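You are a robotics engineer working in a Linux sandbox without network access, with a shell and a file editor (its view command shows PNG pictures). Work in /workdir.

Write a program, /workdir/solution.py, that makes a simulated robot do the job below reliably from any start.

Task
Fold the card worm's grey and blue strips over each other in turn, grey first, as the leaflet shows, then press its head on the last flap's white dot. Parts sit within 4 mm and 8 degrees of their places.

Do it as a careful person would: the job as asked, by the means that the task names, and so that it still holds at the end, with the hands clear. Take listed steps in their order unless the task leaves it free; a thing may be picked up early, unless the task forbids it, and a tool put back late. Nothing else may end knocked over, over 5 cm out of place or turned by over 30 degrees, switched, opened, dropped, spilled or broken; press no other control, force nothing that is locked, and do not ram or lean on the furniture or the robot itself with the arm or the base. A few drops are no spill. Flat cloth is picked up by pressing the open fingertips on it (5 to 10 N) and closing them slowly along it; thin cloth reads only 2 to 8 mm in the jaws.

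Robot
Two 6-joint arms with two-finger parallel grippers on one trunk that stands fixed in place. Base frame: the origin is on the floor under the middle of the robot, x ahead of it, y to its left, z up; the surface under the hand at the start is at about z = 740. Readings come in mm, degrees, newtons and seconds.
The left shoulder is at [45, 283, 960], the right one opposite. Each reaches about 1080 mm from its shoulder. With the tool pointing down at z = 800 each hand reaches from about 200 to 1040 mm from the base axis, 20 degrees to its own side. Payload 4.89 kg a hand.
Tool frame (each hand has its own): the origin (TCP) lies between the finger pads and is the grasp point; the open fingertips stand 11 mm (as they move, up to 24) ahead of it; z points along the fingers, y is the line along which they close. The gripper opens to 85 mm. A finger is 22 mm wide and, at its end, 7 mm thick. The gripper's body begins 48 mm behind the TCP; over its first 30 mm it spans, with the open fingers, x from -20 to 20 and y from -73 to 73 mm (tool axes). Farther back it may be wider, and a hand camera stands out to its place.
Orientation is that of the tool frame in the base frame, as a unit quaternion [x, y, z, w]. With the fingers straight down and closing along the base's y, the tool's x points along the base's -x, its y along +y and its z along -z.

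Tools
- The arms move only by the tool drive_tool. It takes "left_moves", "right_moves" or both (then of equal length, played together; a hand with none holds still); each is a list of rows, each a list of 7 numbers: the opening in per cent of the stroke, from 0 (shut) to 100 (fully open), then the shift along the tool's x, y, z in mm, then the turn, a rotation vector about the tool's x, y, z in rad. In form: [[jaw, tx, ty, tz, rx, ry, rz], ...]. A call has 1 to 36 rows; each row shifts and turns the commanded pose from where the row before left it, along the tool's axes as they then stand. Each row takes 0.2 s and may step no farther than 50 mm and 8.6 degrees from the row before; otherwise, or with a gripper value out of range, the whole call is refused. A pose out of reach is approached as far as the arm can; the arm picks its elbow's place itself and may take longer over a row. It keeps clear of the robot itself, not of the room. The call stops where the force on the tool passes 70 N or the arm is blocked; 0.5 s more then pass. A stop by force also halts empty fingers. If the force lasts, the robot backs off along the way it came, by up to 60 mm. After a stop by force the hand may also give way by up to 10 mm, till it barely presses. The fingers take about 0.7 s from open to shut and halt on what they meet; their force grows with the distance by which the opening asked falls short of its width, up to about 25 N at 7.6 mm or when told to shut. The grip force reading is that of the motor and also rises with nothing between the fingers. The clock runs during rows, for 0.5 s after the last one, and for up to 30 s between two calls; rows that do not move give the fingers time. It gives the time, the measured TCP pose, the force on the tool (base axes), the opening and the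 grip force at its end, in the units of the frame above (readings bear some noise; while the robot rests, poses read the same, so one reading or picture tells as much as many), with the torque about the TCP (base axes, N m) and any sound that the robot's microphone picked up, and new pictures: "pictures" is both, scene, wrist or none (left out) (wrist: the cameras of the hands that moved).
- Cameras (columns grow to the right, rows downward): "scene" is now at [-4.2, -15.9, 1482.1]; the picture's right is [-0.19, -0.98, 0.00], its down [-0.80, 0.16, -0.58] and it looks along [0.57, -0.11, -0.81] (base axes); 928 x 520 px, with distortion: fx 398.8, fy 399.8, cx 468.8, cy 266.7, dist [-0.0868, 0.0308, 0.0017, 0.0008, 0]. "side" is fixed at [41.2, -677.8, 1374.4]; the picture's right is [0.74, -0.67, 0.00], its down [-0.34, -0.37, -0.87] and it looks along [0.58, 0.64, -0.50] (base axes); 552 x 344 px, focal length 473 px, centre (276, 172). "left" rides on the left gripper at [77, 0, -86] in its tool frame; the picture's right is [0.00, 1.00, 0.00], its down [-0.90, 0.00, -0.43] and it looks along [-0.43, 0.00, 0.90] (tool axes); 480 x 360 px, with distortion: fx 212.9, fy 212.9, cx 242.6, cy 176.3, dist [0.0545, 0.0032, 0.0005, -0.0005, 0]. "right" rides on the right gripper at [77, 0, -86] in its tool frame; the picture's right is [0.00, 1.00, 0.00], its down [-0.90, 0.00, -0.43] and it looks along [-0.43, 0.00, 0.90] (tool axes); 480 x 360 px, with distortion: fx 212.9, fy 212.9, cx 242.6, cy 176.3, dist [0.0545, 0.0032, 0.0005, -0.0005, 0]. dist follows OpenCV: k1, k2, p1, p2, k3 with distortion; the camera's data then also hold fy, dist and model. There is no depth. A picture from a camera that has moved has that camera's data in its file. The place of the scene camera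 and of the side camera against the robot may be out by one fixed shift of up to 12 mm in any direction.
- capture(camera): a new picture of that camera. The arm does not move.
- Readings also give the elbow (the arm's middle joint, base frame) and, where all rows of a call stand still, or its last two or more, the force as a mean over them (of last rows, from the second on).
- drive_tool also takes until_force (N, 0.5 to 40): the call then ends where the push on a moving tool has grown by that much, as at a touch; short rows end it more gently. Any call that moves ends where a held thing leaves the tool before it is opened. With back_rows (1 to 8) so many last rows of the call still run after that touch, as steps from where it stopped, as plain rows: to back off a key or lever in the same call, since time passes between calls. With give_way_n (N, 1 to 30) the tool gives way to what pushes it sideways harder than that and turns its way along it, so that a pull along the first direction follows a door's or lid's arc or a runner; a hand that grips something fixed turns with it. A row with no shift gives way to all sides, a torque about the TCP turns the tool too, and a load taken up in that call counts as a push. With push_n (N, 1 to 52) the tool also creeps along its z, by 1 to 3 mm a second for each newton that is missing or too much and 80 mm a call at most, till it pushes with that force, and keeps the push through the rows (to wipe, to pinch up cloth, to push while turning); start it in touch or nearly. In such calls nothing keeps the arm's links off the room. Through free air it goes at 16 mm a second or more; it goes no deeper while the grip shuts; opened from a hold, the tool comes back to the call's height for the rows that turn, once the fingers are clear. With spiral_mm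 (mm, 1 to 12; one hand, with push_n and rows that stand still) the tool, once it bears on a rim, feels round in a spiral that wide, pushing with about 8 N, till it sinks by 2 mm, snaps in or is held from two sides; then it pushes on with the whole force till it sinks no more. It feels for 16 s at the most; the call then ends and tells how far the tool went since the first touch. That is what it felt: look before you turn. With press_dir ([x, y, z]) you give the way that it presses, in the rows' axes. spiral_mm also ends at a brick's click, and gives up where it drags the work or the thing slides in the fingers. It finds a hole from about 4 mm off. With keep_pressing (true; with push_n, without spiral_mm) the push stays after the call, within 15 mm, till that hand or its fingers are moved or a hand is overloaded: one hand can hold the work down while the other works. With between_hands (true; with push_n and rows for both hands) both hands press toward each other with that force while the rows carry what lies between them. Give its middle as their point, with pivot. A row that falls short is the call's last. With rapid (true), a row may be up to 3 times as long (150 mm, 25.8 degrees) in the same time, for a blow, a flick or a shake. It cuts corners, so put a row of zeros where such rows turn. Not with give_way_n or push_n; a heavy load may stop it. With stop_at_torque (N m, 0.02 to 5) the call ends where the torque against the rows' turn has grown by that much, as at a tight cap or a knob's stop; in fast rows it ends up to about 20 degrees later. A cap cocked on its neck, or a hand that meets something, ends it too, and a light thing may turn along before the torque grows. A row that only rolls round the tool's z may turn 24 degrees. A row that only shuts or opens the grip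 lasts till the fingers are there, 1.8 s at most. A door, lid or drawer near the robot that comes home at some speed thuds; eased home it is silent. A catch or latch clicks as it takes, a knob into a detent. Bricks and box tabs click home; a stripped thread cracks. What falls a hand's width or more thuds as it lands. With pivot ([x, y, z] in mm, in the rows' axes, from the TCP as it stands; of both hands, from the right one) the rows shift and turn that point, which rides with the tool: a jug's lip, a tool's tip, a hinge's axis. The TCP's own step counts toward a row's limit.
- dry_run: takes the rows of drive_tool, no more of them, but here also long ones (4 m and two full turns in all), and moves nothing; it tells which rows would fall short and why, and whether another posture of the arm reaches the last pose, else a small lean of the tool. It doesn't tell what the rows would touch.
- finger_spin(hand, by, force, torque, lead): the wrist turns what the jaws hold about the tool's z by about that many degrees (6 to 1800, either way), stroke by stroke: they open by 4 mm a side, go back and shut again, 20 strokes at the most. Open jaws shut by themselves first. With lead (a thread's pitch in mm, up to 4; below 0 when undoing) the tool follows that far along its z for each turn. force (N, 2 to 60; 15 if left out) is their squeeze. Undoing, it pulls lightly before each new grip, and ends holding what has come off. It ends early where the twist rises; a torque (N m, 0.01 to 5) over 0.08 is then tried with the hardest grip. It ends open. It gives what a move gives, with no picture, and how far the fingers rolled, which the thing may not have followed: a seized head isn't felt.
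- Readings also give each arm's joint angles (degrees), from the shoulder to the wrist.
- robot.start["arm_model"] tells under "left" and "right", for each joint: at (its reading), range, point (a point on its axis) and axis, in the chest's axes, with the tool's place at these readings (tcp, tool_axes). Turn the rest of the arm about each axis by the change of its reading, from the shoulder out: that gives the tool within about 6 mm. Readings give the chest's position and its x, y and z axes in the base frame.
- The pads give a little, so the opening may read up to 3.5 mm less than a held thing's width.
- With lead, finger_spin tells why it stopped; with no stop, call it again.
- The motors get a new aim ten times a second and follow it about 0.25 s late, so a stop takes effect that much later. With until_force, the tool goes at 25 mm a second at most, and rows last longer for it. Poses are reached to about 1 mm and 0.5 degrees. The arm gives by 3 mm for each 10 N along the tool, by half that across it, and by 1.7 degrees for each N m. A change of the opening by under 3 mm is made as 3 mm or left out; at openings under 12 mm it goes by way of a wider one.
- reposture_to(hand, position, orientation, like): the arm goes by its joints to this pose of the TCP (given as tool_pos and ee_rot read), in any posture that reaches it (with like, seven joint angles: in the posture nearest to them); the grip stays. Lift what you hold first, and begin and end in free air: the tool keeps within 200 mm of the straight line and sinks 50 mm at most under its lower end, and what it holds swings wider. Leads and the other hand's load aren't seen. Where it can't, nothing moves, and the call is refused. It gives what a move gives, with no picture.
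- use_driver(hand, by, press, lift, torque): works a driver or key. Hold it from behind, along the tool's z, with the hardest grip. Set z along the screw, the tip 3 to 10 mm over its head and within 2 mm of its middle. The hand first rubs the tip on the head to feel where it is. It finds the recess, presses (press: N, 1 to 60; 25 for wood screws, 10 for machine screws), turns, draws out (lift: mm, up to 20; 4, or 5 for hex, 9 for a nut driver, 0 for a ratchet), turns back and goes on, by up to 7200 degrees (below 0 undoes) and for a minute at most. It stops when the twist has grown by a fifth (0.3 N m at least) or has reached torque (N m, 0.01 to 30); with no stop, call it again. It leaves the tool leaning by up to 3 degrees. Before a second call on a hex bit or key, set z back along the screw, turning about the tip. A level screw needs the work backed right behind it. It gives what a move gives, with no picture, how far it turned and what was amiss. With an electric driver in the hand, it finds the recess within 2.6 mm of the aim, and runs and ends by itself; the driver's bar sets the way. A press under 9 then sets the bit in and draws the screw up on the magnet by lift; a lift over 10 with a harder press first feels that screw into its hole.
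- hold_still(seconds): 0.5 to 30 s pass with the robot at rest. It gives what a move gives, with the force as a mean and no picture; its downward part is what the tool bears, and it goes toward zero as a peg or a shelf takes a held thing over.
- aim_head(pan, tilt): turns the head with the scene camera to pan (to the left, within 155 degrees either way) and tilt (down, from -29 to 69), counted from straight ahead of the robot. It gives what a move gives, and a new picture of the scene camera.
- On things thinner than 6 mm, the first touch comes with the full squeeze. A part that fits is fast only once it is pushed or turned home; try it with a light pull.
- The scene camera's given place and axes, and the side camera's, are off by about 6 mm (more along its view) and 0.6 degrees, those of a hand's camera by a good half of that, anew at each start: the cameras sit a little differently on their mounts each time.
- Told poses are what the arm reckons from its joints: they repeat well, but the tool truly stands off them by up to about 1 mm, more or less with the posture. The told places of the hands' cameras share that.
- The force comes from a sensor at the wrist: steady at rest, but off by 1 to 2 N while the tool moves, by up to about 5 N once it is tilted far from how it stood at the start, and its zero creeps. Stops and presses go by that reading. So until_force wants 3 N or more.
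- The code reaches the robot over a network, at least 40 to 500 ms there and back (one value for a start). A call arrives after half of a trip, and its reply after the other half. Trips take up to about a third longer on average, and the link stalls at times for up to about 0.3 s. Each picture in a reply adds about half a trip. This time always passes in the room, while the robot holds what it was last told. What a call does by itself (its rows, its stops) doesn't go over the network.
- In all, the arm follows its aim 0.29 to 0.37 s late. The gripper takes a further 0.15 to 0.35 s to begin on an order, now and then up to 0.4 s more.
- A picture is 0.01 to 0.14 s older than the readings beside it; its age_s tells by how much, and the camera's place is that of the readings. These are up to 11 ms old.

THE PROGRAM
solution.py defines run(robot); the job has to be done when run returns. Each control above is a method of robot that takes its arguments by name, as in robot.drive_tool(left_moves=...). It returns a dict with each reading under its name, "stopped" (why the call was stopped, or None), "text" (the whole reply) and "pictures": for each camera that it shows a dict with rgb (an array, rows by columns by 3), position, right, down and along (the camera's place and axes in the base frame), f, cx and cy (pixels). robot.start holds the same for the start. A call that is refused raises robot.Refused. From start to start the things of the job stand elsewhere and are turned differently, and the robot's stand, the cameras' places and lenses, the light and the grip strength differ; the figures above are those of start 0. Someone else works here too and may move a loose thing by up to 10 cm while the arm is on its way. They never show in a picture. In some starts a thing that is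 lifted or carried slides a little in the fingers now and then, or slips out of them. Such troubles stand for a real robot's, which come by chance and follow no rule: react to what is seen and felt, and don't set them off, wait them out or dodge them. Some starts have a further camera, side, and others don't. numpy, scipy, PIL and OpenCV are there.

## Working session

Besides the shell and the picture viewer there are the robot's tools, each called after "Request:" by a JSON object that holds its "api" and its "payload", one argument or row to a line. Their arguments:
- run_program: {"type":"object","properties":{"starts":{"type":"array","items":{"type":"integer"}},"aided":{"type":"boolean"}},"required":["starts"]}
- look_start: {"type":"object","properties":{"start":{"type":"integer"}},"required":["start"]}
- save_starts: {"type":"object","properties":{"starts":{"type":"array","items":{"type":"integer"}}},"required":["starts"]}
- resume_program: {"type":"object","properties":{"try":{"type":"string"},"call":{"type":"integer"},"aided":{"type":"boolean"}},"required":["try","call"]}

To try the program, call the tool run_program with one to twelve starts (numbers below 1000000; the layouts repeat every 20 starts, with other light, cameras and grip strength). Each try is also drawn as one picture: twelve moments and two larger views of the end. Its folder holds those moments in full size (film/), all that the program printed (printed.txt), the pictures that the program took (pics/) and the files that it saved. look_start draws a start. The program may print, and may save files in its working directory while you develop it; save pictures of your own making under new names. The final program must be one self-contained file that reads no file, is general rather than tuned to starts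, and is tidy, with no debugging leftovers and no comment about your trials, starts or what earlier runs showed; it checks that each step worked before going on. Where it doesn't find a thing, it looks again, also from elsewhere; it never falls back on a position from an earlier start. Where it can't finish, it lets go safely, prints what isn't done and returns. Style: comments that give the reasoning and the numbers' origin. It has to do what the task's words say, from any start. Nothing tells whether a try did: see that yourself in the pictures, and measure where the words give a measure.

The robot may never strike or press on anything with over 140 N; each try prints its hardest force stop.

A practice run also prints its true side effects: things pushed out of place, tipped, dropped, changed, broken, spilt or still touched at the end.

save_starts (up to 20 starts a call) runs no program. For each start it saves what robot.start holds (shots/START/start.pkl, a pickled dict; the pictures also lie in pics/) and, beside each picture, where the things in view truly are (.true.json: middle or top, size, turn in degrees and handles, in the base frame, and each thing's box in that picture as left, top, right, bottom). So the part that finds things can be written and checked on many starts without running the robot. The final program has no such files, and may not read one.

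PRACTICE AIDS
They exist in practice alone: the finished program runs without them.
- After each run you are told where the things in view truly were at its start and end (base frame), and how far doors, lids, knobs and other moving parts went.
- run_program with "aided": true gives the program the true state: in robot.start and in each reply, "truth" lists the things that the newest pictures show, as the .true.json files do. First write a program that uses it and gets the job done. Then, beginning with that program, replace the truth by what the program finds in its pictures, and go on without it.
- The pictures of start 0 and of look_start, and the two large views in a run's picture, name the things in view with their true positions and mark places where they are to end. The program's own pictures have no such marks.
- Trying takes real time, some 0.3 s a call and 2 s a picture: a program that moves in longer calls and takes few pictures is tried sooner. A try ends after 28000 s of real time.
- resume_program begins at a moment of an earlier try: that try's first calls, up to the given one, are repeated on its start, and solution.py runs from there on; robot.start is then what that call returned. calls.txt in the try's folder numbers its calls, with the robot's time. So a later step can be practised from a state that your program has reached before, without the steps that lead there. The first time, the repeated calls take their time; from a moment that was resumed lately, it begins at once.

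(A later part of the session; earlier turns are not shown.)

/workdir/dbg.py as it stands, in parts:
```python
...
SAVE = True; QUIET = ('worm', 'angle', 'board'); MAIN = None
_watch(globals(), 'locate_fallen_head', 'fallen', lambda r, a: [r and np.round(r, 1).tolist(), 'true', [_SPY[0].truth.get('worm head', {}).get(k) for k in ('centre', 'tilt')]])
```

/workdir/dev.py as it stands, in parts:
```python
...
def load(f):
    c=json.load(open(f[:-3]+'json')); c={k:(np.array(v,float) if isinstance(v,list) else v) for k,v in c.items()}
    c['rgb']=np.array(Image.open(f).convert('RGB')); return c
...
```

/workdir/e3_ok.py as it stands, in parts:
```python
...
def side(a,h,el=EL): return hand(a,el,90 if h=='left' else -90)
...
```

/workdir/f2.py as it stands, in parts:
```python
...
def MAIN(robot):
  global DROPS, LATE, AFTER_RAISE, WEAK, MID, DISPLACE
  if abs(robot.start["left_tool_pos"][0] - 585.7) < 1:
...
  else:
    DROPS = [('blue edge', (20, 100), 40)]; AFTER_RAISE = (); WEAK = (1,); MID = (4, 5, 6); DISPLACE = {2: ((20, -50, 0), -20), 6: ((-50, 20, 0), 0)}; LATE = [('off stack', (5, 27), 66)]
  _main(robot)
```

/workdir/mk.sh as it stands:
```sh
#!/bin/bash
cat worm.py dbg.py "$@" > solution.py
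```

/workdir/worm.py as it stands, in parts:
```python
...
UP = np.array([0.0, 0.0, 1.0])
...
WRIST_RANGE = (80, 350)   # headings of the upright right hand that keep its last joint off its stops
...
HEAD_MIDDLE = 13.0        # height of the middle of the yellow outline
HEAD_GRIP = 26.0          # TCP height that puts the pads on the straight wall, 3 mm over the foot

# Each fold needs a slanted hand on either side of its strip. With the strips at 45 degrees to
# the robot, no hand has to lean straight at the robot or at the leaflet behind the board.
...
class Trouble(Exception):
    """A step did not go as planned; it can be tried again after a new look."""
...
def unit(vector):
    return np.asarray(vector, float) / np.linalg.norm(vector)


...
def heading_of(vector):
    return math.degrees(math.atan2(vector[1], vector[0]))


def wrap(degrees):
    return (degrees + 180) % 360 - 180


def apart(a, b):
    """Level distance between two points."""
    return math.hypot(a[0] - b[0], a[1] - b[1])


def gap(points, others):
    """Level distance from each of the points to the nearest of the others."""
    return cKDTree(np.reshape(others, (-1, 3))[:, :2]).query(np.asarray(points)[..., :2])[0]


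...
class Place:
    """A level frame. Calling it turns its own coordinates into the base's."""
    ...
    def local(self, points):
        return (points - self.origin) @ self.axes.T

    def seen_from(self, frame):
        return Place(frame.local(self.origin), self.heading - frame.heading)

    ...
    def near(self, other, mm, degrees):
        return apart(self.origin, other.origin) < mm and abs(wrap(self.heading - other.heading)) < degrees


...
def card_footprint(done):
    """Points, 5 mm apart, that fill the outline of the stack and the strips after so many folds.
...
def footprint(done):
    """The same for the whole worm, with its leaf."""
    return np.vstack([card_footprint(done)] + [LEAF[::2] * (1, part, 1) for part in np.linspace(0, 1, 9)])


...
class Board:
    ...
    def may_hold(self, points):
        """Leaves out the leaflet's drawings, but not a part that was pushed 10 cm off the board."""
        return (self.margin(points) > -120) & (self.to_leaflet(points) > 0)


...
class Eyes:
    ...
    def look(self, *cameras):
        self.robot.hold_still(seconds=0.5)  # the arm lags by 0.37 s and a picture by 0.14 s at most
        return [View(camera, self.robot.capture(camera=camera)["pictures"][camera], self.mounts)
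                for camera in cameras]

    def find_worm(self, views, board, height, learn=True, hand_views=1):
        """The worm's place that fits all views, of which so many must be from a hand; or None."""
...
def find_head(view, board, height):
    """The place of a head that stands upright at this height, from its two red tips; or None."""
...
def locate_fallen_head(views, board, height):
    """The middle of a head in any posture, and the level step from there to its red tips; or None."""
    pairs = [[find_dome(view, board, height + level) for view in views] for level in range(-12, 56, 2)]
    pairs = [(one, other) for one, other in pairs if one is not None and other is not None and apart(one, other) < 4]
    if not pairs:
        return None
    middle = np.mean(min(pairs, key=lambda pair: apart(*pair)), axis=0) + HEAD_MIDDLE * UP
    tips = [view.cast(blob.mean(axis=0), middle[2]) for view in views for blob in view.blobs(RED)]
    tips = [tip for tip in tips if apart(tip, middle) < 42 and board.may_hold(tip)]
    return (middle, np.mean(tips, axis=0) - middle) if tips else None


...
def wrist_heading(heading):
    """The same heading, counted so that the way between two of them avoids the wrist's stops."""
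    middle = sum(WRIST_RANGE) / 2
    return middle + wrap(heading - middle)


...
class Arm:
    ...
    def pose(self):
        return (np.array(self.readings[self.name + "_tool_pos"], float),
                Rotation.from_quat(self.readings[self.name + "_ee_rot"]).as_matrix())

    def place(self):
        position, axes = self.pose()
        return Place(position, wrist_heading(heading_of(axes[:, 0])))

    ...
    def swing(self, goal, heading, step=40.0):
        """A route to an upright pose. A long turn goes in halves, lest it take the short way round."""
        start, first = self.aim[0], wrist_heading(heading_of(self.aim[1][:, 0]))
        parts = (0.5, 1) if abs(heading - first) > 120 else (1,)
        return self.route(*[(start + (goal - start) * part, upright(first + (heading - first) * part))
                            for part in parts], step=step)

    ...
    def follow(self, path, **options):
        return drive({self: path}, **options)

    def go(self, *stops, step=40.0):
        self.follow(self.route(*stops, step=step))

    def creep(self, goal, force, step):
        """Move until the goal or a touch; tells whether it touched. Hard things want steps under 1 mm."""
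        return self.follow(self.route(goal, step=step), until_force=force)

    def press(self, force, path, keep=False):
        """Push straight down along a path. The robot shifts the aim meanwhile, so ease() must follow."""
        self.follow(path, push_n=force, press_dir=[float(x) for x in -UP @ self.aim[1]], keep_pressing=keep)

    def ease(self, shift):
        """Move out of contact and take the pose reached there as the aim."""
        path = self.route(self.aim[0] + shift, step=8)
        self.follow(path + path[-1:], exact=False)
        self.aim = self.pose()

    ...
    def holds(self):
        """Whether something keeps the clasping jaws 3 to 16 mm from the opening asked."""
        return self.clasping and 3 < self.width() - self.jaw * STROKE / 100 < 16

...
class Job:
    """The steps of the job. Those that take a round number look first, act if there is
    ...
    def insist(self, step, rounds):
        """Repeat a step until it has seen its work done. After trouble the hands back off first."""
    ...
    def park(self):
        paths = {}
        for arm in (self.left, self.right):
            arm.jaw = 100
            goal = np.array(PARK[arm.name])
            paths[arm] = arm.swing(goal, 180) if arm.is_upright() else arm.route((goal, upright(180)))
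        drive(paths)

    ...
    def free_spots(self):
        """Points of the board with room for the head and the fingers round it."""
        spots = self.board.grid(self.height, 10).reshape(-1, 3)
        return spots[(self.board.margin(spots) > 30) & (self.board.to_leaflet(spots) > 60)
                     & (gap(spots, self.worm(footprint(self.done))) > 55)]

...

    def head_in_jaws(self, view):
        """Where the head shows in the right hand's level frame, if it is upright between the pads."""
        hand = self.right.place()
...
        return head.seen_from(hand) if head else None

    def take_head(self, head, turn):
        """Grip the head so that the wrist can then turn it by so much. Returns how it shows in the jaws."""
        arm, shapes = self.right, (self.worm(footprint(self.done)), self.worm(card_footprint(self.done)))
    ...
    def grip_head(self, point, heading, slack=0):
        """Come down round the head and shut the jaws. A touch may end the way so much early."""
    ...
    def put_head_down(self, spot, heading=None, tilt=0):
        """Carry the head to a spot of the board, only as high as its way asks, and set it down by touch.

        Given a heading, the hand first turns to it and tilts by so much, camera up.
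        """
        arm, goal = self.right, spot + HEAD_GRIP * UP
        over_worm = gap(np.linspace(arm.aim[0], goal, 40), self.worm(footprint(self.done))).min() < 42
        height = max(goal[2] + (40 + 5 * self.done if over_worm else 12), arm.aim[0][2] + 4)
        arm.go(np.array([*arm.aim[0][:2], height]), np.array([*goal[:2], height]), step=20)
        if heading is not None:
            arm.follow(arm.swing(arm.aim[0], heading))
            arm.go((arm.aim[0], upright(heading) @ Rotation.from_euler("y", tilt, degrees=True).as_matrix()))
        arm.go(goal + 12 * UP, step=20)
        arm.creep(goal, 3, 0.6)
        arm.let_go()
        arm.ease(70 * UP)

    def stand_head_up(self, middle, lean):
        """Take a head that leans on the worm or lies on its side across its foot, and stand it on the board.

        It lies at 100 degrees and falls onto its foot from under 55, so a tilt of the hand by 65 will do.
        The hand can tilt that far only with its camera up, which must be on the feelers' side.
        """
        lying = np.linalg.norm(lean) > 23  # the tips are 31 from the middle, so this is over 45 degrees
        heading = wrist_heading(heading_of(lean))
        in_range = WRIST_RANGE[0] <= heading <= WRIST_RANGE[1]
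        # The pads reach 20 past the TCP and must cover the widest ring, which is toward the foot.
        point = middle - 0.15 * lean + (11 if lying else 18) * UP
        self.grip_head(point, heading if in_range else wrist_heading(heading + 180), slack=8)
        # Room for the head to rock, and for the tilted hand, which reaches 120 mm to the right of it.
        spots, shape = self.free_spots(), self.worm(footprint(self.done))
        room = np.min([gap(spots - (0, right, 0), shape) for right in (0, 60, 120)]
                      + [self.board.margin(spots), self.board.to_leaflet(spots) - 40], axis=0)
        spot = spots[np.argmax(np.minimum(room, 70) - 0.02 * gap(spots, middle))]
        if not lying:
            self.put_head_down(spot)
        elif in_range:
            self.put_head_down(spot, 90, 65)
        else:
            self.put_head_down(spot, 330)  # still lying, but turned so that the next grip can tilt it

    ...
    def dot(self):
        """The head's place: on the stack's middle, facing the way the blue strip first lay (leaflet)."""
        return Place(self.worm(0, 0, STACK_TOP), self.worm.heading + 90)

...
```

```bash
cd /workdir && sed -n '/def take_head/,/def grip_head/p;/def set_head/,/def glue/p' worm.py && grep -n "# head\|# jaws" runs/041_start14/trace.txt | tail -12; grep -n "# head\|# jaws\|# worm" runs/041_start0/trace.txt | tail -12
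```

```text
    def take_head(self, head, turn):
        """Grip the head so that the wrist can then turn it by so much. Returns how it shows in the jaws."""
        arm, shapes = self.right, (self.worm(footprint(self.done)), self.worm(card_footprint(self.done)))

        def merit(heading):
            # First room for the fingers (22 wide, to 40 off the axis) beside the worm, or at least
            # beside its card, and for the camera and the knuckles before the leaflet, which leans
            # away; then an easy wrist.
            hand = Place(head.origin, heading)
            fingers = hand([(x, y, 0) for x in (-11, 0, 11) for y in (-40, -27, 27, 40)])
            body = hand([(100, 0, 0), (0, 60, 0), (0, -60, 0)])
            return (sum(min(gap(fingers, shape).min(), 15) for shape in shapes)
                    + min(self.board.to_leaflet(body).min() + 25, 0)
                    - 0.01 * abs(heading + turn / 2 - sum(WRIST_RANGE) / 2))

        low, high = WRIST_RANGE
        heading = max((each for each in range(low, high + 1, 5) if low <= each + turn <= high), key=merit)
        self.grip_head(head(0, 0, HEAD_GRIP), heading)
        held = self.head_in_jaws(*self.eyes.look("right"))
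        if not (held and held.near(head.seen_from(arm.place()), 5, 15)):
            raise Trouble("the head is not in the middle of the jaws")
        return held

    def grip_head(self, point, heading, slack=0):
    def set_head(self, _):
        arm = self.right
        self.survey()
        views = self.measure_worm()
        # A head on the board is at least 67 off the stack's middle; one on top shows about 30 off.
        head = self.measure_head(views if apart(self.dome, self.worm.origin) < 50 else None)
        on_stack = abs(head.origin[2] - self.dot().origin[2]) < 5
        # The task allows 4 mm and 8 degrees; the rest is left for the error of this look.
        if self.glued and on_stack and head.near(self.dot(), 2.8, 5.5):
            return True

        self.glued = False
        held = self.take_head(head, wrap(self.dot().heading - head.heading))
        # The jaws centre the head between them; along the pads the look from above is the truer one.
        seat = arm.place().local(head.origin) * (1, 0, 1)
        heading = wrist_heading(self.dot().heading - held.heading)
        goal = Place(self.dot().origin, heading)(-seat)
        if on_stack:
            arm.press(18, [arm.aim] * 15)  # a hard press and a quick lift part the glue, if it had taken
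        arm.ease(UP * (goal[2] + 28 - arm.aim[0][2]))  # the last flap's free edge springs up by 20
        arm.follow(arm.swing(goal + 28 * UP, heading, step=20))

        views = self.eyes.look("right", "scene")
        worm = self.eyes.find_worm(views, self.board, self.height, learn=False)
        carried = self.head_in_jaws(views[0])
        if not (worm and worm.near(self.worm, 3, 5) and carried and carried.near(held, 10, 30)):
            self.worm = worm or self.worm
            spots = self.free_spots()
            self.put_head_down(spots[gap(spots, arm.aim[0]).argmin()])
            raise Trouble("the worm has moved, or the head hangs askew")
        arm.go(goal + 12 * UP, step=8)
        arm.creep(goal + 0.5 * UP, 3, 0.7)
        # A head that slid in the jaws is only set down here, to be measured and gripped anew.
        if carried.near(held, 2, 3.5):
            self.glued = any(self.glue(force) for force in (4.5, 4, 5, 4.5, 4, 6, 3.5, 8))
        arm.let_go()
        arm.ease(70 * UP)
        return False

    def glue(self, force):
61:   # head (374.0 -195.6 748.9 56.5) err 0.0 -0.6 -0.5
66:   # jaws (1.1 0.9 -26.0 -158.1) 40.3
78:   # head (284.7 -63.3 762.9 59.8) err -2.3 -2.3 -0.2
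83:   # jaws None 38.9
96:   # head (285.8 -66.6 758.9 61.0) err -2.2 -2.6 -0.0
101:   # jaws None 39.1
114:   # head (284.7 -65.9 756.9 60.4) err -2.3 -2.9 0.4
119:   # jaws None 39.6
132:   # head (284.1 -65.5 756.9 60.3) err -1.9 -2.5 0.3
137:   # jaws None 39.6
150:   # head (284.3 -66.4 752.9 60.2) err -1.7 -2.4 0.2
155:   # jaws (-0.6 2.0 -26.0 -141.4) 41.3
463:   # worm (477.0 1.7 748.9 136.0) err -0.4 0.5 0.0
468:   # head None
491:   # worm (482.1 -1.3 748.9 135.4) err -0.5 0.3 0.4
496:   # head (544.2 -127.3 748.9 -116.3) err 0.2 0.7 -0.3
501:   # jaws (-0.6 -0.5 -26.0 19.3) 40.8
505:   # worm (482.2 -1.3 748.9 135.3) err -0.4 0.3 0.3
506:   # jaws (-0.7 -0.1 -26.0 19.0) 40.8
514:   # worm (482.2 -1.0 748.9 135.6) err -0.4 0.6 0.6
522:   # worm (482.3 -1.0 748.9 135.6) err -0.3 0.6 0.6
530:   # worm (477.0 4.5 748.9 135.6) err -0.6 0.2 0.6
542:   # worm (482.4 -1.2 748.9 135.5) err -0.2 0.4 0.5
543:   # head (479.9 -0.9 786.9 -133.9) err -0.1 0.1 0.1
```

```bash
cd /workdir && sed -n '503,534p' runs/041_start0/trace.txt | sed 's/| L [^|]*|/|/' | cut -c1-150; sed -n '/def glue/,/^def run/p' worm.py
```

```text
553 1107.4 set_head<insist<MAIN r  | R [480.5, -1.3, 840.8] [0.3, -0.9, -1.2] 40.8
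554 1108.6 look<set_head<insist seconds=0.5  | R [480.7, -1.4, 841.0] [0.4, -1.0, -1.0] 40.8
   # worm (482.2 -1.3 748.9 135.3) err -0.4 0.3 0.3
   # jaws (-0.7 -0.1 -26.0 19.0) 40.8
557 1111.3 go<set_head<insist r  | R [480.7, -1.3, 824.9] [0.1, 0.0, -0.9] 40.8
558 1115.5 creep<set_head<insist r,until_force=3  | R [481.0, -1.3, 812.8] [0.2, 0.0, 0.0] 40.8
559 1119.4 press<glue<set_head r,push_n=4.5,keep_pressing=False  | R [481.1, -1.2, 812.4] [-0.9, -0.5, 4.8] 40.8
560 1121.1 glue<set_head<insist seconds=1  | R [481.1, -1.2, 812.4] [-0.7, -0.4, 4.6] 40.8
561 1122.4 ease<glue<set_head r  | R [481.0, -1.1, 814.4] [0.0, -0.2, -1.2] 40.8
562 1123.8 go<glue<set_head r  | R [474.9, 3.8, 814.3] [0.5, -0.4, -1.4] 40.8
563 1125.0 look<glue<set_head seconds=0.5  | R [475.1, 3.7, 814.3] [0.7, -0.4, -1.2] 40.8
   # worm (482.2 -1.0 748.9 135.6) err -0.4 0.6 0.6
565 1127.6 go<glue<set_head r  | R [480.1, -2.3, 813.2] [0.3, 0.3, -1.2] 40.8
   # glue 4.5 False
566 1131.4 press<glue<set_head r,push_n=4,keep_pressing=False  | R [480.2, -1.9, 812.7] [-0.2, 0.1, 1.9] 40.8
567 1133.1 glue<set_head<insist seconds=1  | R [480.3, -1.6, 812.6] [-0.4, 0.4, 2.3] 40.8
568 1134.4 ease<glue<set_head r  | R [480.3, -2.0, 815.1] [0.1, 0.0, -1.5] 40.8
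569 1135.8 go<glue<set_head r  | R [474.5, 4.1, 814.8] [0.7, -0.2, -1.2] 40.8
570 1137.0 look<glue<set_head seconds=0.5  | R [474.6, 4.0, 814.8] [0.5, 0.1, -1.5] 40.8
   # worm (482.3 -1.0 748.9 135.6) err -0.3 0.6 0.6
572 1139.6 go<glue<set_head r  | R [479.7, -2.0, 813.5] [0.0, 0.0, -0.6] 40.8
   # glue 4 False
573 1143.5 press<glue<set_head r,push_n=5,keep_pressing=False  | R [479.7, -1.9, 812.4] [-1.1, -0.5, 4.1] 40.8
574 1145.2 glue<set_head<insist seconds=1  | R [479.8, -1.8, 812.4] [-1.3, -0.2, 4.2] 40.8
575 1146.4 ease<glue<set_head r  | R [479.9, -1.9, 814.1] [0.0, 0.3, -1.3] 40.8
576 1147.9 go<glue<set_head r  | R [474.1, 3.9, 813.7] [0.1, -0.8, -1.1] 40.8
577 1149.1 look<glue<set_head seconds=0.5  | R [474.1, 3.9, 813.7] [0.2, -0.4, -0.9] 40.8
   # worm (477.0 4.5 748.9 135.6) err -0.6 0.2 0.6
579 1151.6 go<glue<set_head r  | R [479.7, -2.2, 813.5] [0.1, 1.0, -1.6] 40.8
   # glue 5 True
580 1153.0 grip<let_go<set_head r  | R [479.6, -2.2, 812.9] [-0.1, 0.5, -1.1] 52.4
581 1155.9 ease<set_head<insist r  | R [479.5, -2.1, 883.4] [0.3, 0.0, -1.3] 52.4
    def glue(self, force):
        """Press the held head on the dot for 3 s and tell whether it sticks.

        The glue takes from about 3 N on. A bond made under much more than 5 N tears again as the
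        card springs back, and the arm meters so small a force only roughly, hence the test:
        with the load off, the head is nudged aside, and a glued worm comes along.
        """
        arm, nudge = self.right, 8 * self.worm.axes[0]
        arm.press(force, [arm.aim] * 15)
        self.robot.hold_still(seconds=1)
        pressed = arm.pose()[0]
        arm.ease(4 * UP)
        lifted = arm.aim[0]
        arm.go(lifted + nudge, step=3)
        worm = self.eyes.find_worm(self.eyes.look("right"), self.board, self.height, learn=False)
        arm.go(lifted, np.array([*lifted[:2], pressed[2] + 0.7]), step=2)
        return bool(worm) and apart(worm.origin, self.worm.origin + nudge) < 4


def run(robot):
```

```bash
cd /workdir && python3 - <<'EOF'
s = open('worm.py').read()
def rep(a, b):
    global s
    assert s.count(a) == 1, a
    s = s.replace(a, b)
rep('''        """Grip the head so that the wrist can then turn it by so much. Returns how it shows in the jaws."""
''', '''        """Grip the upright head so that the wrist can then turn it by so much."""
''')
rep('''        self.grip_head(head(0, 0, HEAD_GRIP), heading)
        held = self.head_in_jaws(*self.eyes.look("right"))
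        if not (held and held.near(head.seen_from(arm.place()), 5, 15)):
            raise Trouble("the head is not in the middle of the jaws")
        return held
''', '''        self.grip_head(head(0, 0, HEAD_GRIP), heading)
''')
rep('''        arm, shapes = self.right, (self.worm(footprint(self.done)), self.worm(card_footprint(self.done)))
''', '''        shapes = self.worm(footprint(self.done)), self.worm(card_footprint(self.done))
''')
old = s[s.index('        held = self.take_head(head, wrap('):s.index('        arm.go(goal + 12 * UP, step=8)')]
rep(old, '''        self.take_head(head, wrap(self.dot().heading - head.heading))
        hand, held = arm.place(), self.head_in_jaws(*self.eyes.look("right"))
        if on_stack:
            arm.press(18, [arm.aim] * 15)  # a hard press and a quick lift part the glue, if it had taken
            arm.ease(CARRY_HEIGHT * UP)
        if not (held and held.near(head.seen_from(hand), 5, 15)):
            self.start_head_anew("the head is askew in the jaws")
        # The jaws centre the head between them; along the pads the look from above is the truer one.
        seat = hand.local(head.origin) * (1, 0, 1)
        heading = wrist_heading(self.dot().heading - held.heading)
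        goal = Place(self.dot().origin, heading)(-seat)
        arm.go(np.array([*arm.aim[0][:2], goal[2] + CARRY_HEIGHT]), step=12)
        arm.follow(arm.swing(goal + CARRY_HEIGHT * UP, heading, step=20))

        views = self.eyes.look("right", "scene")
        worm = self.eyes.find_worm(views, self.board, self.height, learn=False)
        carried = self.head_in_jaws(views[0])
        if not (worm and worm.near(self.worm, 3, 5) and carried and carried.near(held, 10, 30)):
            self.worm = worm or self.worm
            self.start_head_anew("the worm has moved, or the head hangs askew")
''')
rep('''    def glue(self, force):
''', '''    def start_head_anew(self, reason):
        """Stand the held head on the nearest free spot of the board, and end this round."""
        spots = self.free_spots()
        self.put_head_down(spots[gap(spots, self.right.aim[0]).argmin()])
        raise Trouble(reason)

    def glue(self, force):
''')
old = s[s.index('        arm, nudge = self.right, 8 * self.worm.axes[0]'):s.index('        return bool(worm) and apart(worm.origin, self.worm.origin + nudge)')]
rep(old, '''        arm, nudge = self.right, 8 * self.worm.axes[0]
        (x, y, _), axes = arm.aim
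        arm.press(force, [arm.aim] * 15)
        self.robot.hold_still(seconds=1)
        pressed = arm.pose()[0][2]
        arm.ease(4 * UP)
        # The press shifted only the aim's height. Keep the rest, lest the head wander with each attempt.
        lifted = np.array([x, y, arm.aim[0][2]])
        arm.aim = (lifted, axes)
        arm.go(lifted + nudge, step=3)
        worm = self.eyes.find_worm(self.eyes.look("right"), self.board, self.height, learn=False)
        arm.go(lifted, np.array([x, y, pressed + 0.7]), step=2)
''')
rep('''HEAD_GRIP = 26.0 ''', '''CARRY_HEIGHT = 28.0       # of the head over the dot: the last flap's free edge springs up by 20
HEAD_GRIP = 26.0 ''')
rep('''CARRY_HEIGHT = 28.0       # of the head over the dot: the last flap's free edge springs up by 20
HEAD_GRIP = 26.0          # TCP height that puts the pads on the straight wall, 3 mm over the foot
''', '''HEAD_GRIP = 26.0          # TCP height that puts the pads on the straight wall, 3 mm over the foot
CARRY_HEIGHT = 28.0       # of the head's foot over the dot: the last flap's free edge springs up by 20
''')
rep('''    def head_in_jaws(self, view):
        """Where the head shows in the right hand's level frame, if it is upright between the pads."""
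        hand = self.right.place()
        head = self.right.holds() and find_head(view, self.board, hand.origin[2] - HEAD_GRIP)
        return head.seen_from(hand) if head else None

''', '')
rep('''    def set_head(self, _):
''', '''    def head_in_jaws(self, view):
        """Where the head shows in the right hand's level frame, if it is upright between the pads."""
        hand = self.right.place()
        head = self.right.holds() and find_head(view, self.board, hand.origin[2] - HEAD_GRIP)
        return head.seen_from(hand) if head else None

    def set_head(self, _):
''')
open('worm.py', 'w').write(s)
s = open('f2.py').read()
s = s.replace("DROPS = []; AFTER_RAISE = (4, 6); WEAK = (3, 5); MID = (); DISPLACE = {3: ((-30, 60, 0), 25)}; LATE = [('dot', (0, 0), 66), ('off dot', (-14, 8), 66)]",
              "DROPS = [('strip edge', (70, -17), 40)]; AFTER_RAISE = (); WEAK = (); MID = (); DISPLACE = {1: ((0, 70, 0), 0), 5: ((-40, -60, 0), 30)}; LATE = [('by dot', (6, 3), 66)]")
open('f2.py', 'w').write(s)
EOF
./mk.sh f2.py && python3 -m pyflakes worm.py; grep -c "strip edge" f2.py
```

```text
1
python3.13: No module named pyflakes
```

Request:
{"api": "run_program", "payload": {
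  "starts": [0,14],
  "aided": true
}}

```text
start 0: the program ran to its end; ended at 1216 s after 606 calls; force stops 0; side effects: none; picture: runs/042_start0/film.png
truly, at the start (base frame, mm): card worm middle [552.0, -39.0, 762.0], turned -100.0 degrees; worm head middle [450.0, -123.0, 772.0], turned -58.0 degrees; card worm last grey flap middle [587.0, 162.0, 766.0], turned to -0.0 degrees (shut -180.0, open 0.0); card worm third grey flap middle [578.0, 108.0, 769.0], turned to -0.0 degrees (shut 180.0, open 0.0); blue tape gun middle [664.0, 327.0, 769.0], turned 5.0 degrees; card worm second grey flap middle [570.0, 64.0, 771.0], turned to -0.7 degrees (shut -180.0, open 0.0); card worm first grey flap middle [562.0, 20.0, 773.0], turned to -2.2 degrees (shut 180.0, open 0.0); concertina leaflet middle [744.0, -40.0, 882.0], turned -91.0 degrees; card worm first blue flap middle [510.0, -17.0, 773.0], turned to -0.6 degrees (shut 180.0, open 0.0); card worm second blue flap middle [466.0, -9.0, 773.0], turned to -0.0 degrees (shut -180.0, open 0.0); card worm third blue flap middle [409.0, 1.0, 772.0], turned to -0.0 degrees (shut 180.0, open 0.0); concertina project board middle [585.0, -38.0, 744.0], turned -91.0 degrees
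truly, at the end (base frame, mm): card worm middle [488.0, -10.0, 762.0], turned -45.0 degrees; worm head middle [478.0, 0.0, 810.0], turned -44.0 degrees; brown carton right bottom flap middle [550.0, 535.0, 745.0], turned to -0.0 degrees (shut 90.0, open 0.0); brown carton back bottom flap middle [546.0, 570.0, 752.0], turned to 0.0 degrees (shut 90.0, open 0.0); brown carton right wall middle [640.0, 535.0, 745.0], turned to 2.0 degrees (shut 90.0, open 0.0); blue tape gun middle [664.0, 327.0, 769.0], turned 5.0 degrees; brown carton back wall middle [640.0, 570.0, 752.0], turned to 178.0 degrees (shut 90.0, open 0.0)
truly, parts that move: card worm last grey flap turns from -180 (shut) to 0 (open) degrees: -0 at the start, -181.9 to 1.3 on the way, -181.4 at the end; card worm third grey flap turns from 180 (shut) to 0 (open) degrees: -0 at the start, -1.9 to 181.4 on the way, 180.8 at the end; card worm second grey flap turns from -180 (shut) to 0 (open) degrees: -0.7 at the start, -181 to 9.1 on the way, -180.7 at the end; card worm first grey flap turns from 180 (shut) to 0 (open) degrees: -2.2 at the start, -20 to 184 on the way, 180.7 at the end; card worm first blue flap turns from 180 (shut) to 0 (open) degrees: -0.6 at the start, -11.5 to 181 on the way, 180.7 at the end; card worm second blue flap turns from -180 (shut) to 0 (open) degrees: -0 at the start, -181.8 to 3 on the way, -181.3 at the end; card worm third blue flap turns from 180 (shut) to 0 (open) degrees: -0 at the start, -0 to 180.9 on the way, 180.6 at the end; brown carton right bottom flap turns from 90 (shut) to 0 (open) degrees: -0 at the start, -0 to -0 on the way, -0 at the end
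DROP strip edge [ 87. -13.  17.] tilt 11 | 20 1 9 0 10 0 1
91 190s fallen [[425.6,68.0,761.9],[-2.8,6.8,0.0]] true [[424.0,70.0,779.0],11]
101 217s TROUBLE the head did not stand upright where it was seen
  after [-138.  138.   10.] tilt 0 | 9 1 2 0 1 0 1
INJECT displace 1
198 412s TROUBLE the worm is not under the pinning finger
203 414s angle -7.0 | 184 2 3 0 0 1 1
235 472s angle -4.0 | 184 2 3 0 0 1 1
INJECT displace 5
395 808s TROUBLE the worm is not under the pinning finger
400 811s angle 3.0 | 179 178 178 177 174 0 0
432 867s angle 2.0 | 179 178 178 177 174 0 0
folds 179 178 178 177 177 176 164
DROP by dot [ 6.  2. 48.] tilt 1 | 181 181 181 181 181 181 181
546 1103s TROUBLE the worm has moved,or the head hangs askew
583 1175s glue 4.5 False
590 1188s glue 4 True
END 181 181 181 181 181 181 181 head [-0.6 -0. ] z [787.0, 834.0] yaw 1.0 tilt 1

start 14: the program ran to its end; ended at 1186 s after 673 calls; force stops 0; side effects: none; picture: runs/042_start14/film.png
truly, at the start (base frame, mm): card worm middle [434.0, -79.0, 762.0], turned -92.0 degrees; worm head middle [263.0, 57.0, 772.0], turned 147.0 degrees; blue tape gun middle [563.0, 327.0, 769.0], turned 5.0 degrees; card worm last grey flap middle [440.0, 125.0, 766.0], turned to -0.0 degrees (shut -180.0, open 0.0); concertina leaflet middle [639.0, -41.0, 882.0], turned -92.0 degrees; card worm third grey flap middle [438.0, 70.0, 769.0], turned to -0.0 degrees (shut 180.0, open 0.0); card worm second grey flap middle [437.0, 25.0, 771.0], turned to -0.6 degrees (shut -180.0, open 0.0); card worm first grey flap middle [436.0, -20.0, 773.0], turned to -2.1 degrees (shut 180.0, open 0.0); concertina project board middle [480.0, -36.0, 744.0], turned -92.0 degrees; brown carton right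 wall middle [540.0, 535.0, 745.0], turned to 2.0 degrees (shut 90.0, open 0.0); brown carton right top flap middle [630.0, 535.0, 745.0], turned to -0.0 degrees (shut 90.0, open 0.0); card worm first blue flap middle [389.0, -63.0, 774.0], turned to -0.5 degrees (shut 180.0, open 0.0); brown carton right bottom flap middle [450.0, 535.0, 745.0], turned to -0.0 degrees (shut 90.0, open 0.0)
truly, at the end (base frame, mm): card worm middle [383.0, -12.0, 762.0], turned -45.0 degrees; worm head middle [330.0, -37.0, 771.0], turned 120.0 degrees; brown carton right bottom flap middle [450.0, 535.0, 745.0], turned to -0.0 degrees (shut 90.0, open 0.0); brown carton back bottom flap middle [446.0, 570.0, 752.0], turned to 0.0 degrees (shut 90.0, open 0.0); blue tape gun middle [563.0, 327.0, 769.0], turned 5.0 degrees; brown carton right wall middle [540.0, 535.0, 745.0], turned to 2.0 degrees (shut 90.0, open 0.0); brown carton back wall middle [540.0, 570.0, 752.0], turned to 178.0 degrees (shut 90.0, open 0.0); brown carton right top flap middle [630.0, 535.0, 745.0], turned to -0.0 degrees (shut 90.0, open 0.0); brown carton back top flap middle [634.0, 570.0, 752.0], turned to 0.0 degrees (shut 90.0, open 0.0); brown carton front bottom flap middle [446.0, 740.0, 742.0], turned to 0.0 degrees (shut 90.0, open 0.0); card worm last grey flap middle [367.0, 5.0, 799.0], turned to -163.7 degrees (shut -180.0, open 0.0); card worm third blue flap middle [382.0, 8.0, 790.0], turned to 176.1 degrees (shut 180.0, open 0.0)
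truly, parts that move: card worm last grey flap turns from -180 (shut) to 0 (open) degrees: -0 at the start, -181.4 to 0.3 on the way, -163.7 at the end; card worm third grey flap turns from 180 (shut) to 0 (open) degrees: -0 at the start, -0.7 to 181.4 on the way, 176.8 at the end; card worm second grey flap turns from -180 (shut) to 0 (open) degrees: -0.6 at the start, -181.1 to 1.7 on the way, -177.7 at the end; card worm first grey flap turns from 180 (shut) to 0 (open) degrees: -2.1 at the start, -2.1 to 184 on the way, 179.2 at the end; brown carton right wall turns from 90 (shut) to 0 (open) degrees: 2 at the start, 2 to 2 on the way, 2 at the end; brown carton right top flap turns from 90 (shut) to 0 (open) degrees: -0 at the start, -0 to -0 on the way, -0 at the end; card worm first blue flap turns from 180 (shut) to 0 (open) degrees: -0.5 at the start, -14.9 to 181 on the way, 178.5 at the end; brown carton right bottom flap turns from 90 (shut) to 0 (open) degrees: -0 at the start, -0 to -0 on the way, -0 at the end
DROP blue edge [ 18. 103.  17.] tilt 10 | 2 15 1 3 0 10 0
  after [-135.  132.   10.] tilt 0 | 2 5 1 1 0 1 0
INJECT ('weak', 1)
178 341s angle 110.0 | 184 110 2 0 0 1 0
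183 344s angle 110.0 | 184 110 2 0 0 1 0
INJECT displace 2
239 444s TROUBLE the worm is not under the pinning finger
244 446s angle -14.0 | 184 179 2 0 0 1 0
276 494s angle -14.0 | 184 177 1 0 0 1 0
INJECT ('mid', 4)
362 671s TROUBLE injected
367 673s angle 65.0 | 179 178 177 165 63 0 0
INJECT ('mid', 5)
413 764s TROUBLE injected
418 766s angle 68.0 | 179 178 178 177 173 66 0
INJECT displace 6
458 829s worm None
460 834s TROUBLE the worm is not where it was seen
INJECT ('mid', 6)
483 884s TROUBLE injected
488 886s angle 65.0 | 179 178 178 177 176 169 65
folds 179 178 178 177 177 176 164
DROP off stack [ 5. 55.  9.] tilt 147 | 179 178 178 177 177 176 164
543 982s fallen None true [[330.0,-37.0,771.0],147]
545 987s TROUBLE the head did not stand upright where it was seen
557 1004s fallen None true [[330.0,-37.0,771.0],147]
559 1009s TROUBLE the head did not stand upright where it was seen
571 1026s fallen None true [[330.0,-37.0,771.0],147]
573 1031s TROUBLE the head did not stand upright where it was seen
585 1047s fallen None true [[330.0,-37.0,771.0],147]
587 1052s TROUBLE the head did not stand upright where it was seen
599 1070s fallen None true [[330.0,-37.0,771.0],147]
601 1075s TROUBLE the head did not stand upright where it was seen
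613 1092s fallen None true [[330.0,-37.0,771.0],147]
615 1096s TROUBLE the head did not stand upright where it was seen
627 1113s fallen None true [[330.0,-37.0,771.0],147]
629 1118s TROUBLE the head did not stand upright where it was seen
641 1135s fallen None true [[330.0,-37.0,771.0],147]
643 1140s TROUBLE the head did not stand upright where it was seen
655 1156s fallen None true [[330.0,-37.0,771.0],147]
657 1161s TROUBLE the head did not stand upright where it was seen
669 1178s fallen None true [[330.0,-37.0,771.0],147]
671 1183s TROUBLE the head did not stand upright where it was seen
GIVEUP 7 the head did not stand upright where it was seen
END 179 178 178 177 177 176 164 head [ 5.1 55.2] z [740.0, 802.0] yaw 165.0 tilt 147
```

```bash
cd /workdir && cp worm.py worm_v3.py && python3 - <<'EOF'
import pickle, cv2, numpy as np
log = pickle.load(open('runs/042_start14/log.pkl','rb'))
L = [x for x in log if 530 <= x[0] <= 543]
print([(x[0], x[1]) for x in L])
ims = [cv2.resize(x[2]['rgb'][60:260,140:340,::-1], None, fx=2, fy=2, interpolation=cv2.INTER_CUBIC) for x in L if x[1]=='right'][-2:]
sc = [x for x in L if x[1]=='scene'][0]
ims.append(cv2.resize(sc[2]['rgb'][220:380,380:540,::-1], (400,400), interpolation=cv2.INTER_CUBIC))
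cv2.imwrite('v.png', cv2.hconcat(ims))
EOF
```

```text
[(530, 'scene'), (531, 'right'), (534, 'scene'), (538, 'right'), (539, 'scene'), (542, 'right'), (543, 'scene')]
```

View /workdir/v.png

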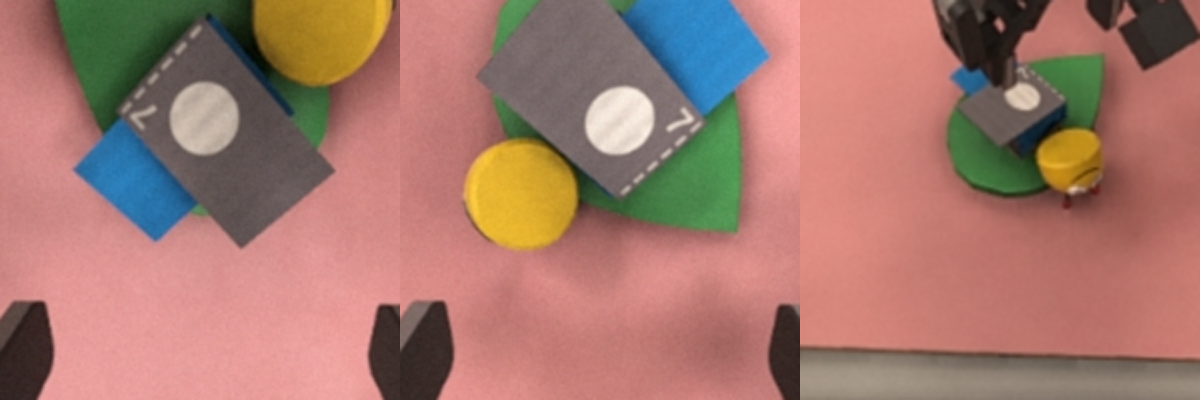

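```bash
cd /workdir && python3 - <<'EOF'
s = open('worm.py').read()
def rep(a, b):
    global s
    assert s.count(a) == 1, a
    s = s.replace(a, b)
rep('''    """The middle of a head in any posture, and the level step from there to its red tips; or None."""
''', '''    """The middle of a head in any posture, and those of its red tips that show; or None."""
''')
rep('''    tips = [tip for tip in tips if apart(tip, middle) < 42 and board.may_hold(tip)]
    return (middle, np.mean(tips, axis=0) - middle) if tips else None
''', '''    return middle, [tip for tip in tips if apart(tip, middle) < 42 and board.may_hold(tip)]
''')
old = s[s.index('    def stand_head_up(self, middle, lean):'):s.index('        # Room for the head to rock')]
rep(old, '''    def stand_head_up(self, middle, tips):
        """Take a fallen head across its foot to the bare board, and tip it upright if it lies on its side.

        It lies at 100 degrees and falls onto its foot from under 55, so a tilt of the hand by 65 will do.
        The hand can tilt that far only with its camera up, which must be on the feelers' side.
        A head that leans on the worm, upright or upside down, settles by itself on the bare board.
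        """
        lean = np.mean(tips, axis=0) - middle if tips else unit((middle - self.worm.origin) * (1, 1, 0))
        lying = np.linalg.norm(lean) > 23  # the tips are 31 from the middle, so this is over 45 degrees
        heading = wrist_heading(heading_of(lean))
        in_range = WRIST_RANGE[0] <= heading <= WRIST_RANGE[1]
        # The pads reach 20 past the TCP. They must cover the widest ring, which is toward the foot,
        # and stay off the board, which is nearest where the head leans with its tips up.
        point = middle - 0.15 * lean + (18 if tips and not lying else 11) * UP
        self.grip_head(point, heading if in_range else wrist_heading(heading + 180), slack=8)
''')
rep('''        arm.go(goal + 12 * UP, step=20)
        arm.creep(goal, 3, 0.6)
''', '''        arm.go(np.array([*goal[:2], min(height, goal[2] + 22)]), step=20)  # a fallen head may hang so much lower
        arm.creep(goal, 3, 0.6)
''')
open('worm.py', 'w').write(s)
s = open('dbg.py').read()
s = s.replace("r and np.round(r, 1).tolist()", "r and [np.round(r[0], 1).tolist(), len(r[1])]")
open('dbg.py', 'w').write(s)
EOF
cat > f4.py <<'EOF'

def MAIN(robot):
    job = Job(robot); job.done = 7
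    try: job.insist(job.set_head, 10)
    except GiveUp as e: print('GIVEUP', job.done, e)
    job.park()
EOF
./mk.sh f4.py; grep -n "^53[0-4]" runs/042_start14/calls.txt | cut -c1-120
```

```text
530:530 966.2 s capture
531:531 966.3 s capture
532:532 969.0 s drive_tool
533:533 970.1 s hold_still
534:534 970.1 s capture
```

Request:
{"api": "resume_program", "payload": {
  "try": "042_start14",
  "call": 529,
  "aided": true
}}

```text
start 14: the program ran to its end; ended at 1330 s after 197 calls; force stops 0; side effects: none; picture: runs/043_start14/film.png
truly, at the start (base frame, mm): card worm middle [434.0, -79.0, 762.0], turned -92.0 degrees; worm head middle [263.0, 57.0, 772.0], turned 147.0 degrees; blue tape gun middle [563.0, 327.0, 769.0], turned 5.0 degrees; card worm last grey flap middle [440.0, 125.0, 766.0], turned to -0.0 degrees (shut -180.0, open 0.0); concertina leaflet middle [639.0, -41.0, 882.0], turned -92.0 degrees; card worm third grey flap middle [438.0, 70.0, 769.0], turned to -0.0 degrees (shut 180.0, open 0.0); card worm second grey flap middle [437.0, 25.0, 771.0], turned to -0.6 degrees (shut -180.0, open 0.0); card worm first grey flap middle [436.0, -20.0, 773.0], turned to -2.1 degrees (shut 180.0, open 0.0); concertina project board middle [480.0, -36.0, 744.0], turned -92.0 degrees; brown carton right wall middle [540.0, 535.0, 745.0], turned to 2.0 degrees (shut 90.0, open 0.0); brown carton right top flap middle [630.0, 535.0, 745.0], turned to -0.0 degrees (shut 90.0, open 0.0); card worm first blue flap middle [389.0, -63.0, 774.0], turned to -0.5 degrees (shut 180.0, open 0.0); brown carton right bottom flap middle [450.0, 535.0, 745.0], turned to -0.0 degrees (shut 90.0, open 0.0)
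truly, at the end (base frame, mm): card worm middle [382.0, -11.0, 762.0], turned -45.0 degrees; worm head middle [373.0, -3.0, 811.0], turned -45.0 degrees; brown carton right bottom flap middle [450.0, 535.0, 745.0], turned to -0.0 degrees (shut 90.0, open 0.0); brown carton back bottom flap middle [446.0, 570.0, 752.0], turned to 0.0 degrees (shut 90.0, open 0.0); blue tape gun middle [563.0, 327.0, 769.0], turned 5.0 degrees; brown carton right wall middle [540.0, 535.0, 745.0], turned to 2.0 degrees (shut 90.0, open 0.0); brown carton back wall middle [540.0, 570.0, 752.0], turned to 178.0 degrees (shut 90.0, open 0.0); brown carton right top flap middle [630.0, 535.0, 745.0], turned to -0.0 degrees (shut 90.0, open 0.0); brown carton back top flap middle [634.0, 570.0, 752.0], turned to 0.0 degrees (shut 90.0, open 0.0); brown carton front bottom flap middle [446.0, 740.0, 742.0], turned to 0.0 degrees (shut 90.0, open 0.0); card worm third blue flap middle [381.0, 9.0, 785.0], turned to 180.3 degrees (shut 180.0, open 0.0); card worm last grey flap middle [365.0, 6.0, 786.0], turned to -181.3 degrees (shut -180.0, open 0.0)
truly, parts that move: card worm last grey flap turns from -180 (shut) to 0 (open) degrees: -0 at the start, -181.4 to 0.3 on the way, -181.3 at the end; card worm third grey flap turns from 180 (shut) to 0 (open) degrees: -0 at the start, -0.7 to 181.4 on the way, 180.8 at the end; card worm second grey flap turns from -180 (shut) to 0 (open) degrees: -0.6 at the start, -181.1 to 1.7 on the way, -180.3 at the end; card worm first grey flap turns from 180 (shut) to 0 (open) degrees: -2.1 at the start, -2.1 to 184 on the way, 180.7 at the end; brown carton right wall turns from 90 (shut) to 0 (open) degrees: 2 at the start, 2 to 2 on the way,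 2 at the end; brown carton right top flap turns from 90 (shut) to 0 (open) degrees: -0 at the start, -0 to -0 on the way, -0 at the end; card worm first blue flap turns from 180 (shut) to 0 (open) degrees: -0.5 at the start, -14.9 to 181 on the way, 180.7 at the end; brown carton right bottom flap turns from 90 (shut) to 0 (open) degrees: -0 at the start, -0 to -0 on the way, -0 at the end
13 985s head None
13 985s fallen [[334.9,-34.8,780.0],0] true [[330.0,-37.0,771.0],147]
23 1011s TROUBLE the head did not stand upright where it was seen
41 1043s head None
41 1043s fallen [[317.6,-87.2,760.0],4] true [[309.0,-91.0,766.0],100]
47 1060s ! right hand out of reach,approached as far as the arm can: row 8 (row 8: the arm would meet the robots body; short by 0.0 mm and 7.0 degrees)
54 1075s TROUBLE the head did not stand upright where it was seen
72 1107s head None
72 1107s fallen [[300.7,-66.8,762.0],4] true [[300.0,-56.0,766.0],100]
78 1120s ! right hand out of reach,approached as far as the arm can: row 7 (row 7: the arm would meet the robots body; short by 0.0 mm and 7.0 degrees)
84 1134s ! right hand out of reach,approached as far as the arm can: row 1 (row 1: the arm would meet the robots body; short by 5.0 mm and 0.0 degrees)
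85 1134s ! right hand out of reach,approached as far as the arm can: row 1 (row 1: the arm would meet the robots body; short by 7.0 mm and 0.0 degrees)
85 1134s TROUBLE the right hand fell short of its aim
103 1167s head None
103 1167s fallen [[287.3,-58.2,762.0],4] true [[286.0,-48.0,766.0],100]
109 1179s ! right hand out of reach,approached as far as the arm can: row 7 (row 7: the arm would meet the robots body; short by 0.0 mm and 7.0 degrees)
115 1192s ! right hand out of reach,approached as far as the arm can: row 1 (row 1: the arm would meet the robots body; short by 5.0 mm and 0.0 degrees)
116 1193s ! right hand out of reach,approached as far as the arm can: row 1 (row 1: the arm would meet the robots body; short by 7.0 mm and 0.0 degrees)
116 1193s TROUBLE the right hand fell short of its aim
134 1224s head (283.5 -97.7 749.0 -81.2) err 0.5 -0.7 -0.2
139 1237s jaws (-0.7 1.4 -26.0 38.3) 40.8
144 1242s jaws (-1.0 1.4 -26.0 39.2) 40.8
153 1259s glue 4.5 False
160 1271s glue 4 False
167 1282s glue 5 False
174 1293s glue 4.5 False
181 1304s glue 4 True
195 1325s head (373.2 -2.8 787.0 -135.4) err 0.2 0.2 -0.4
END 181 181 180 181 181 180 181 head [-2.7  0.7] z [787.0, 834.0] yaw 0.0 tilt 0
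```

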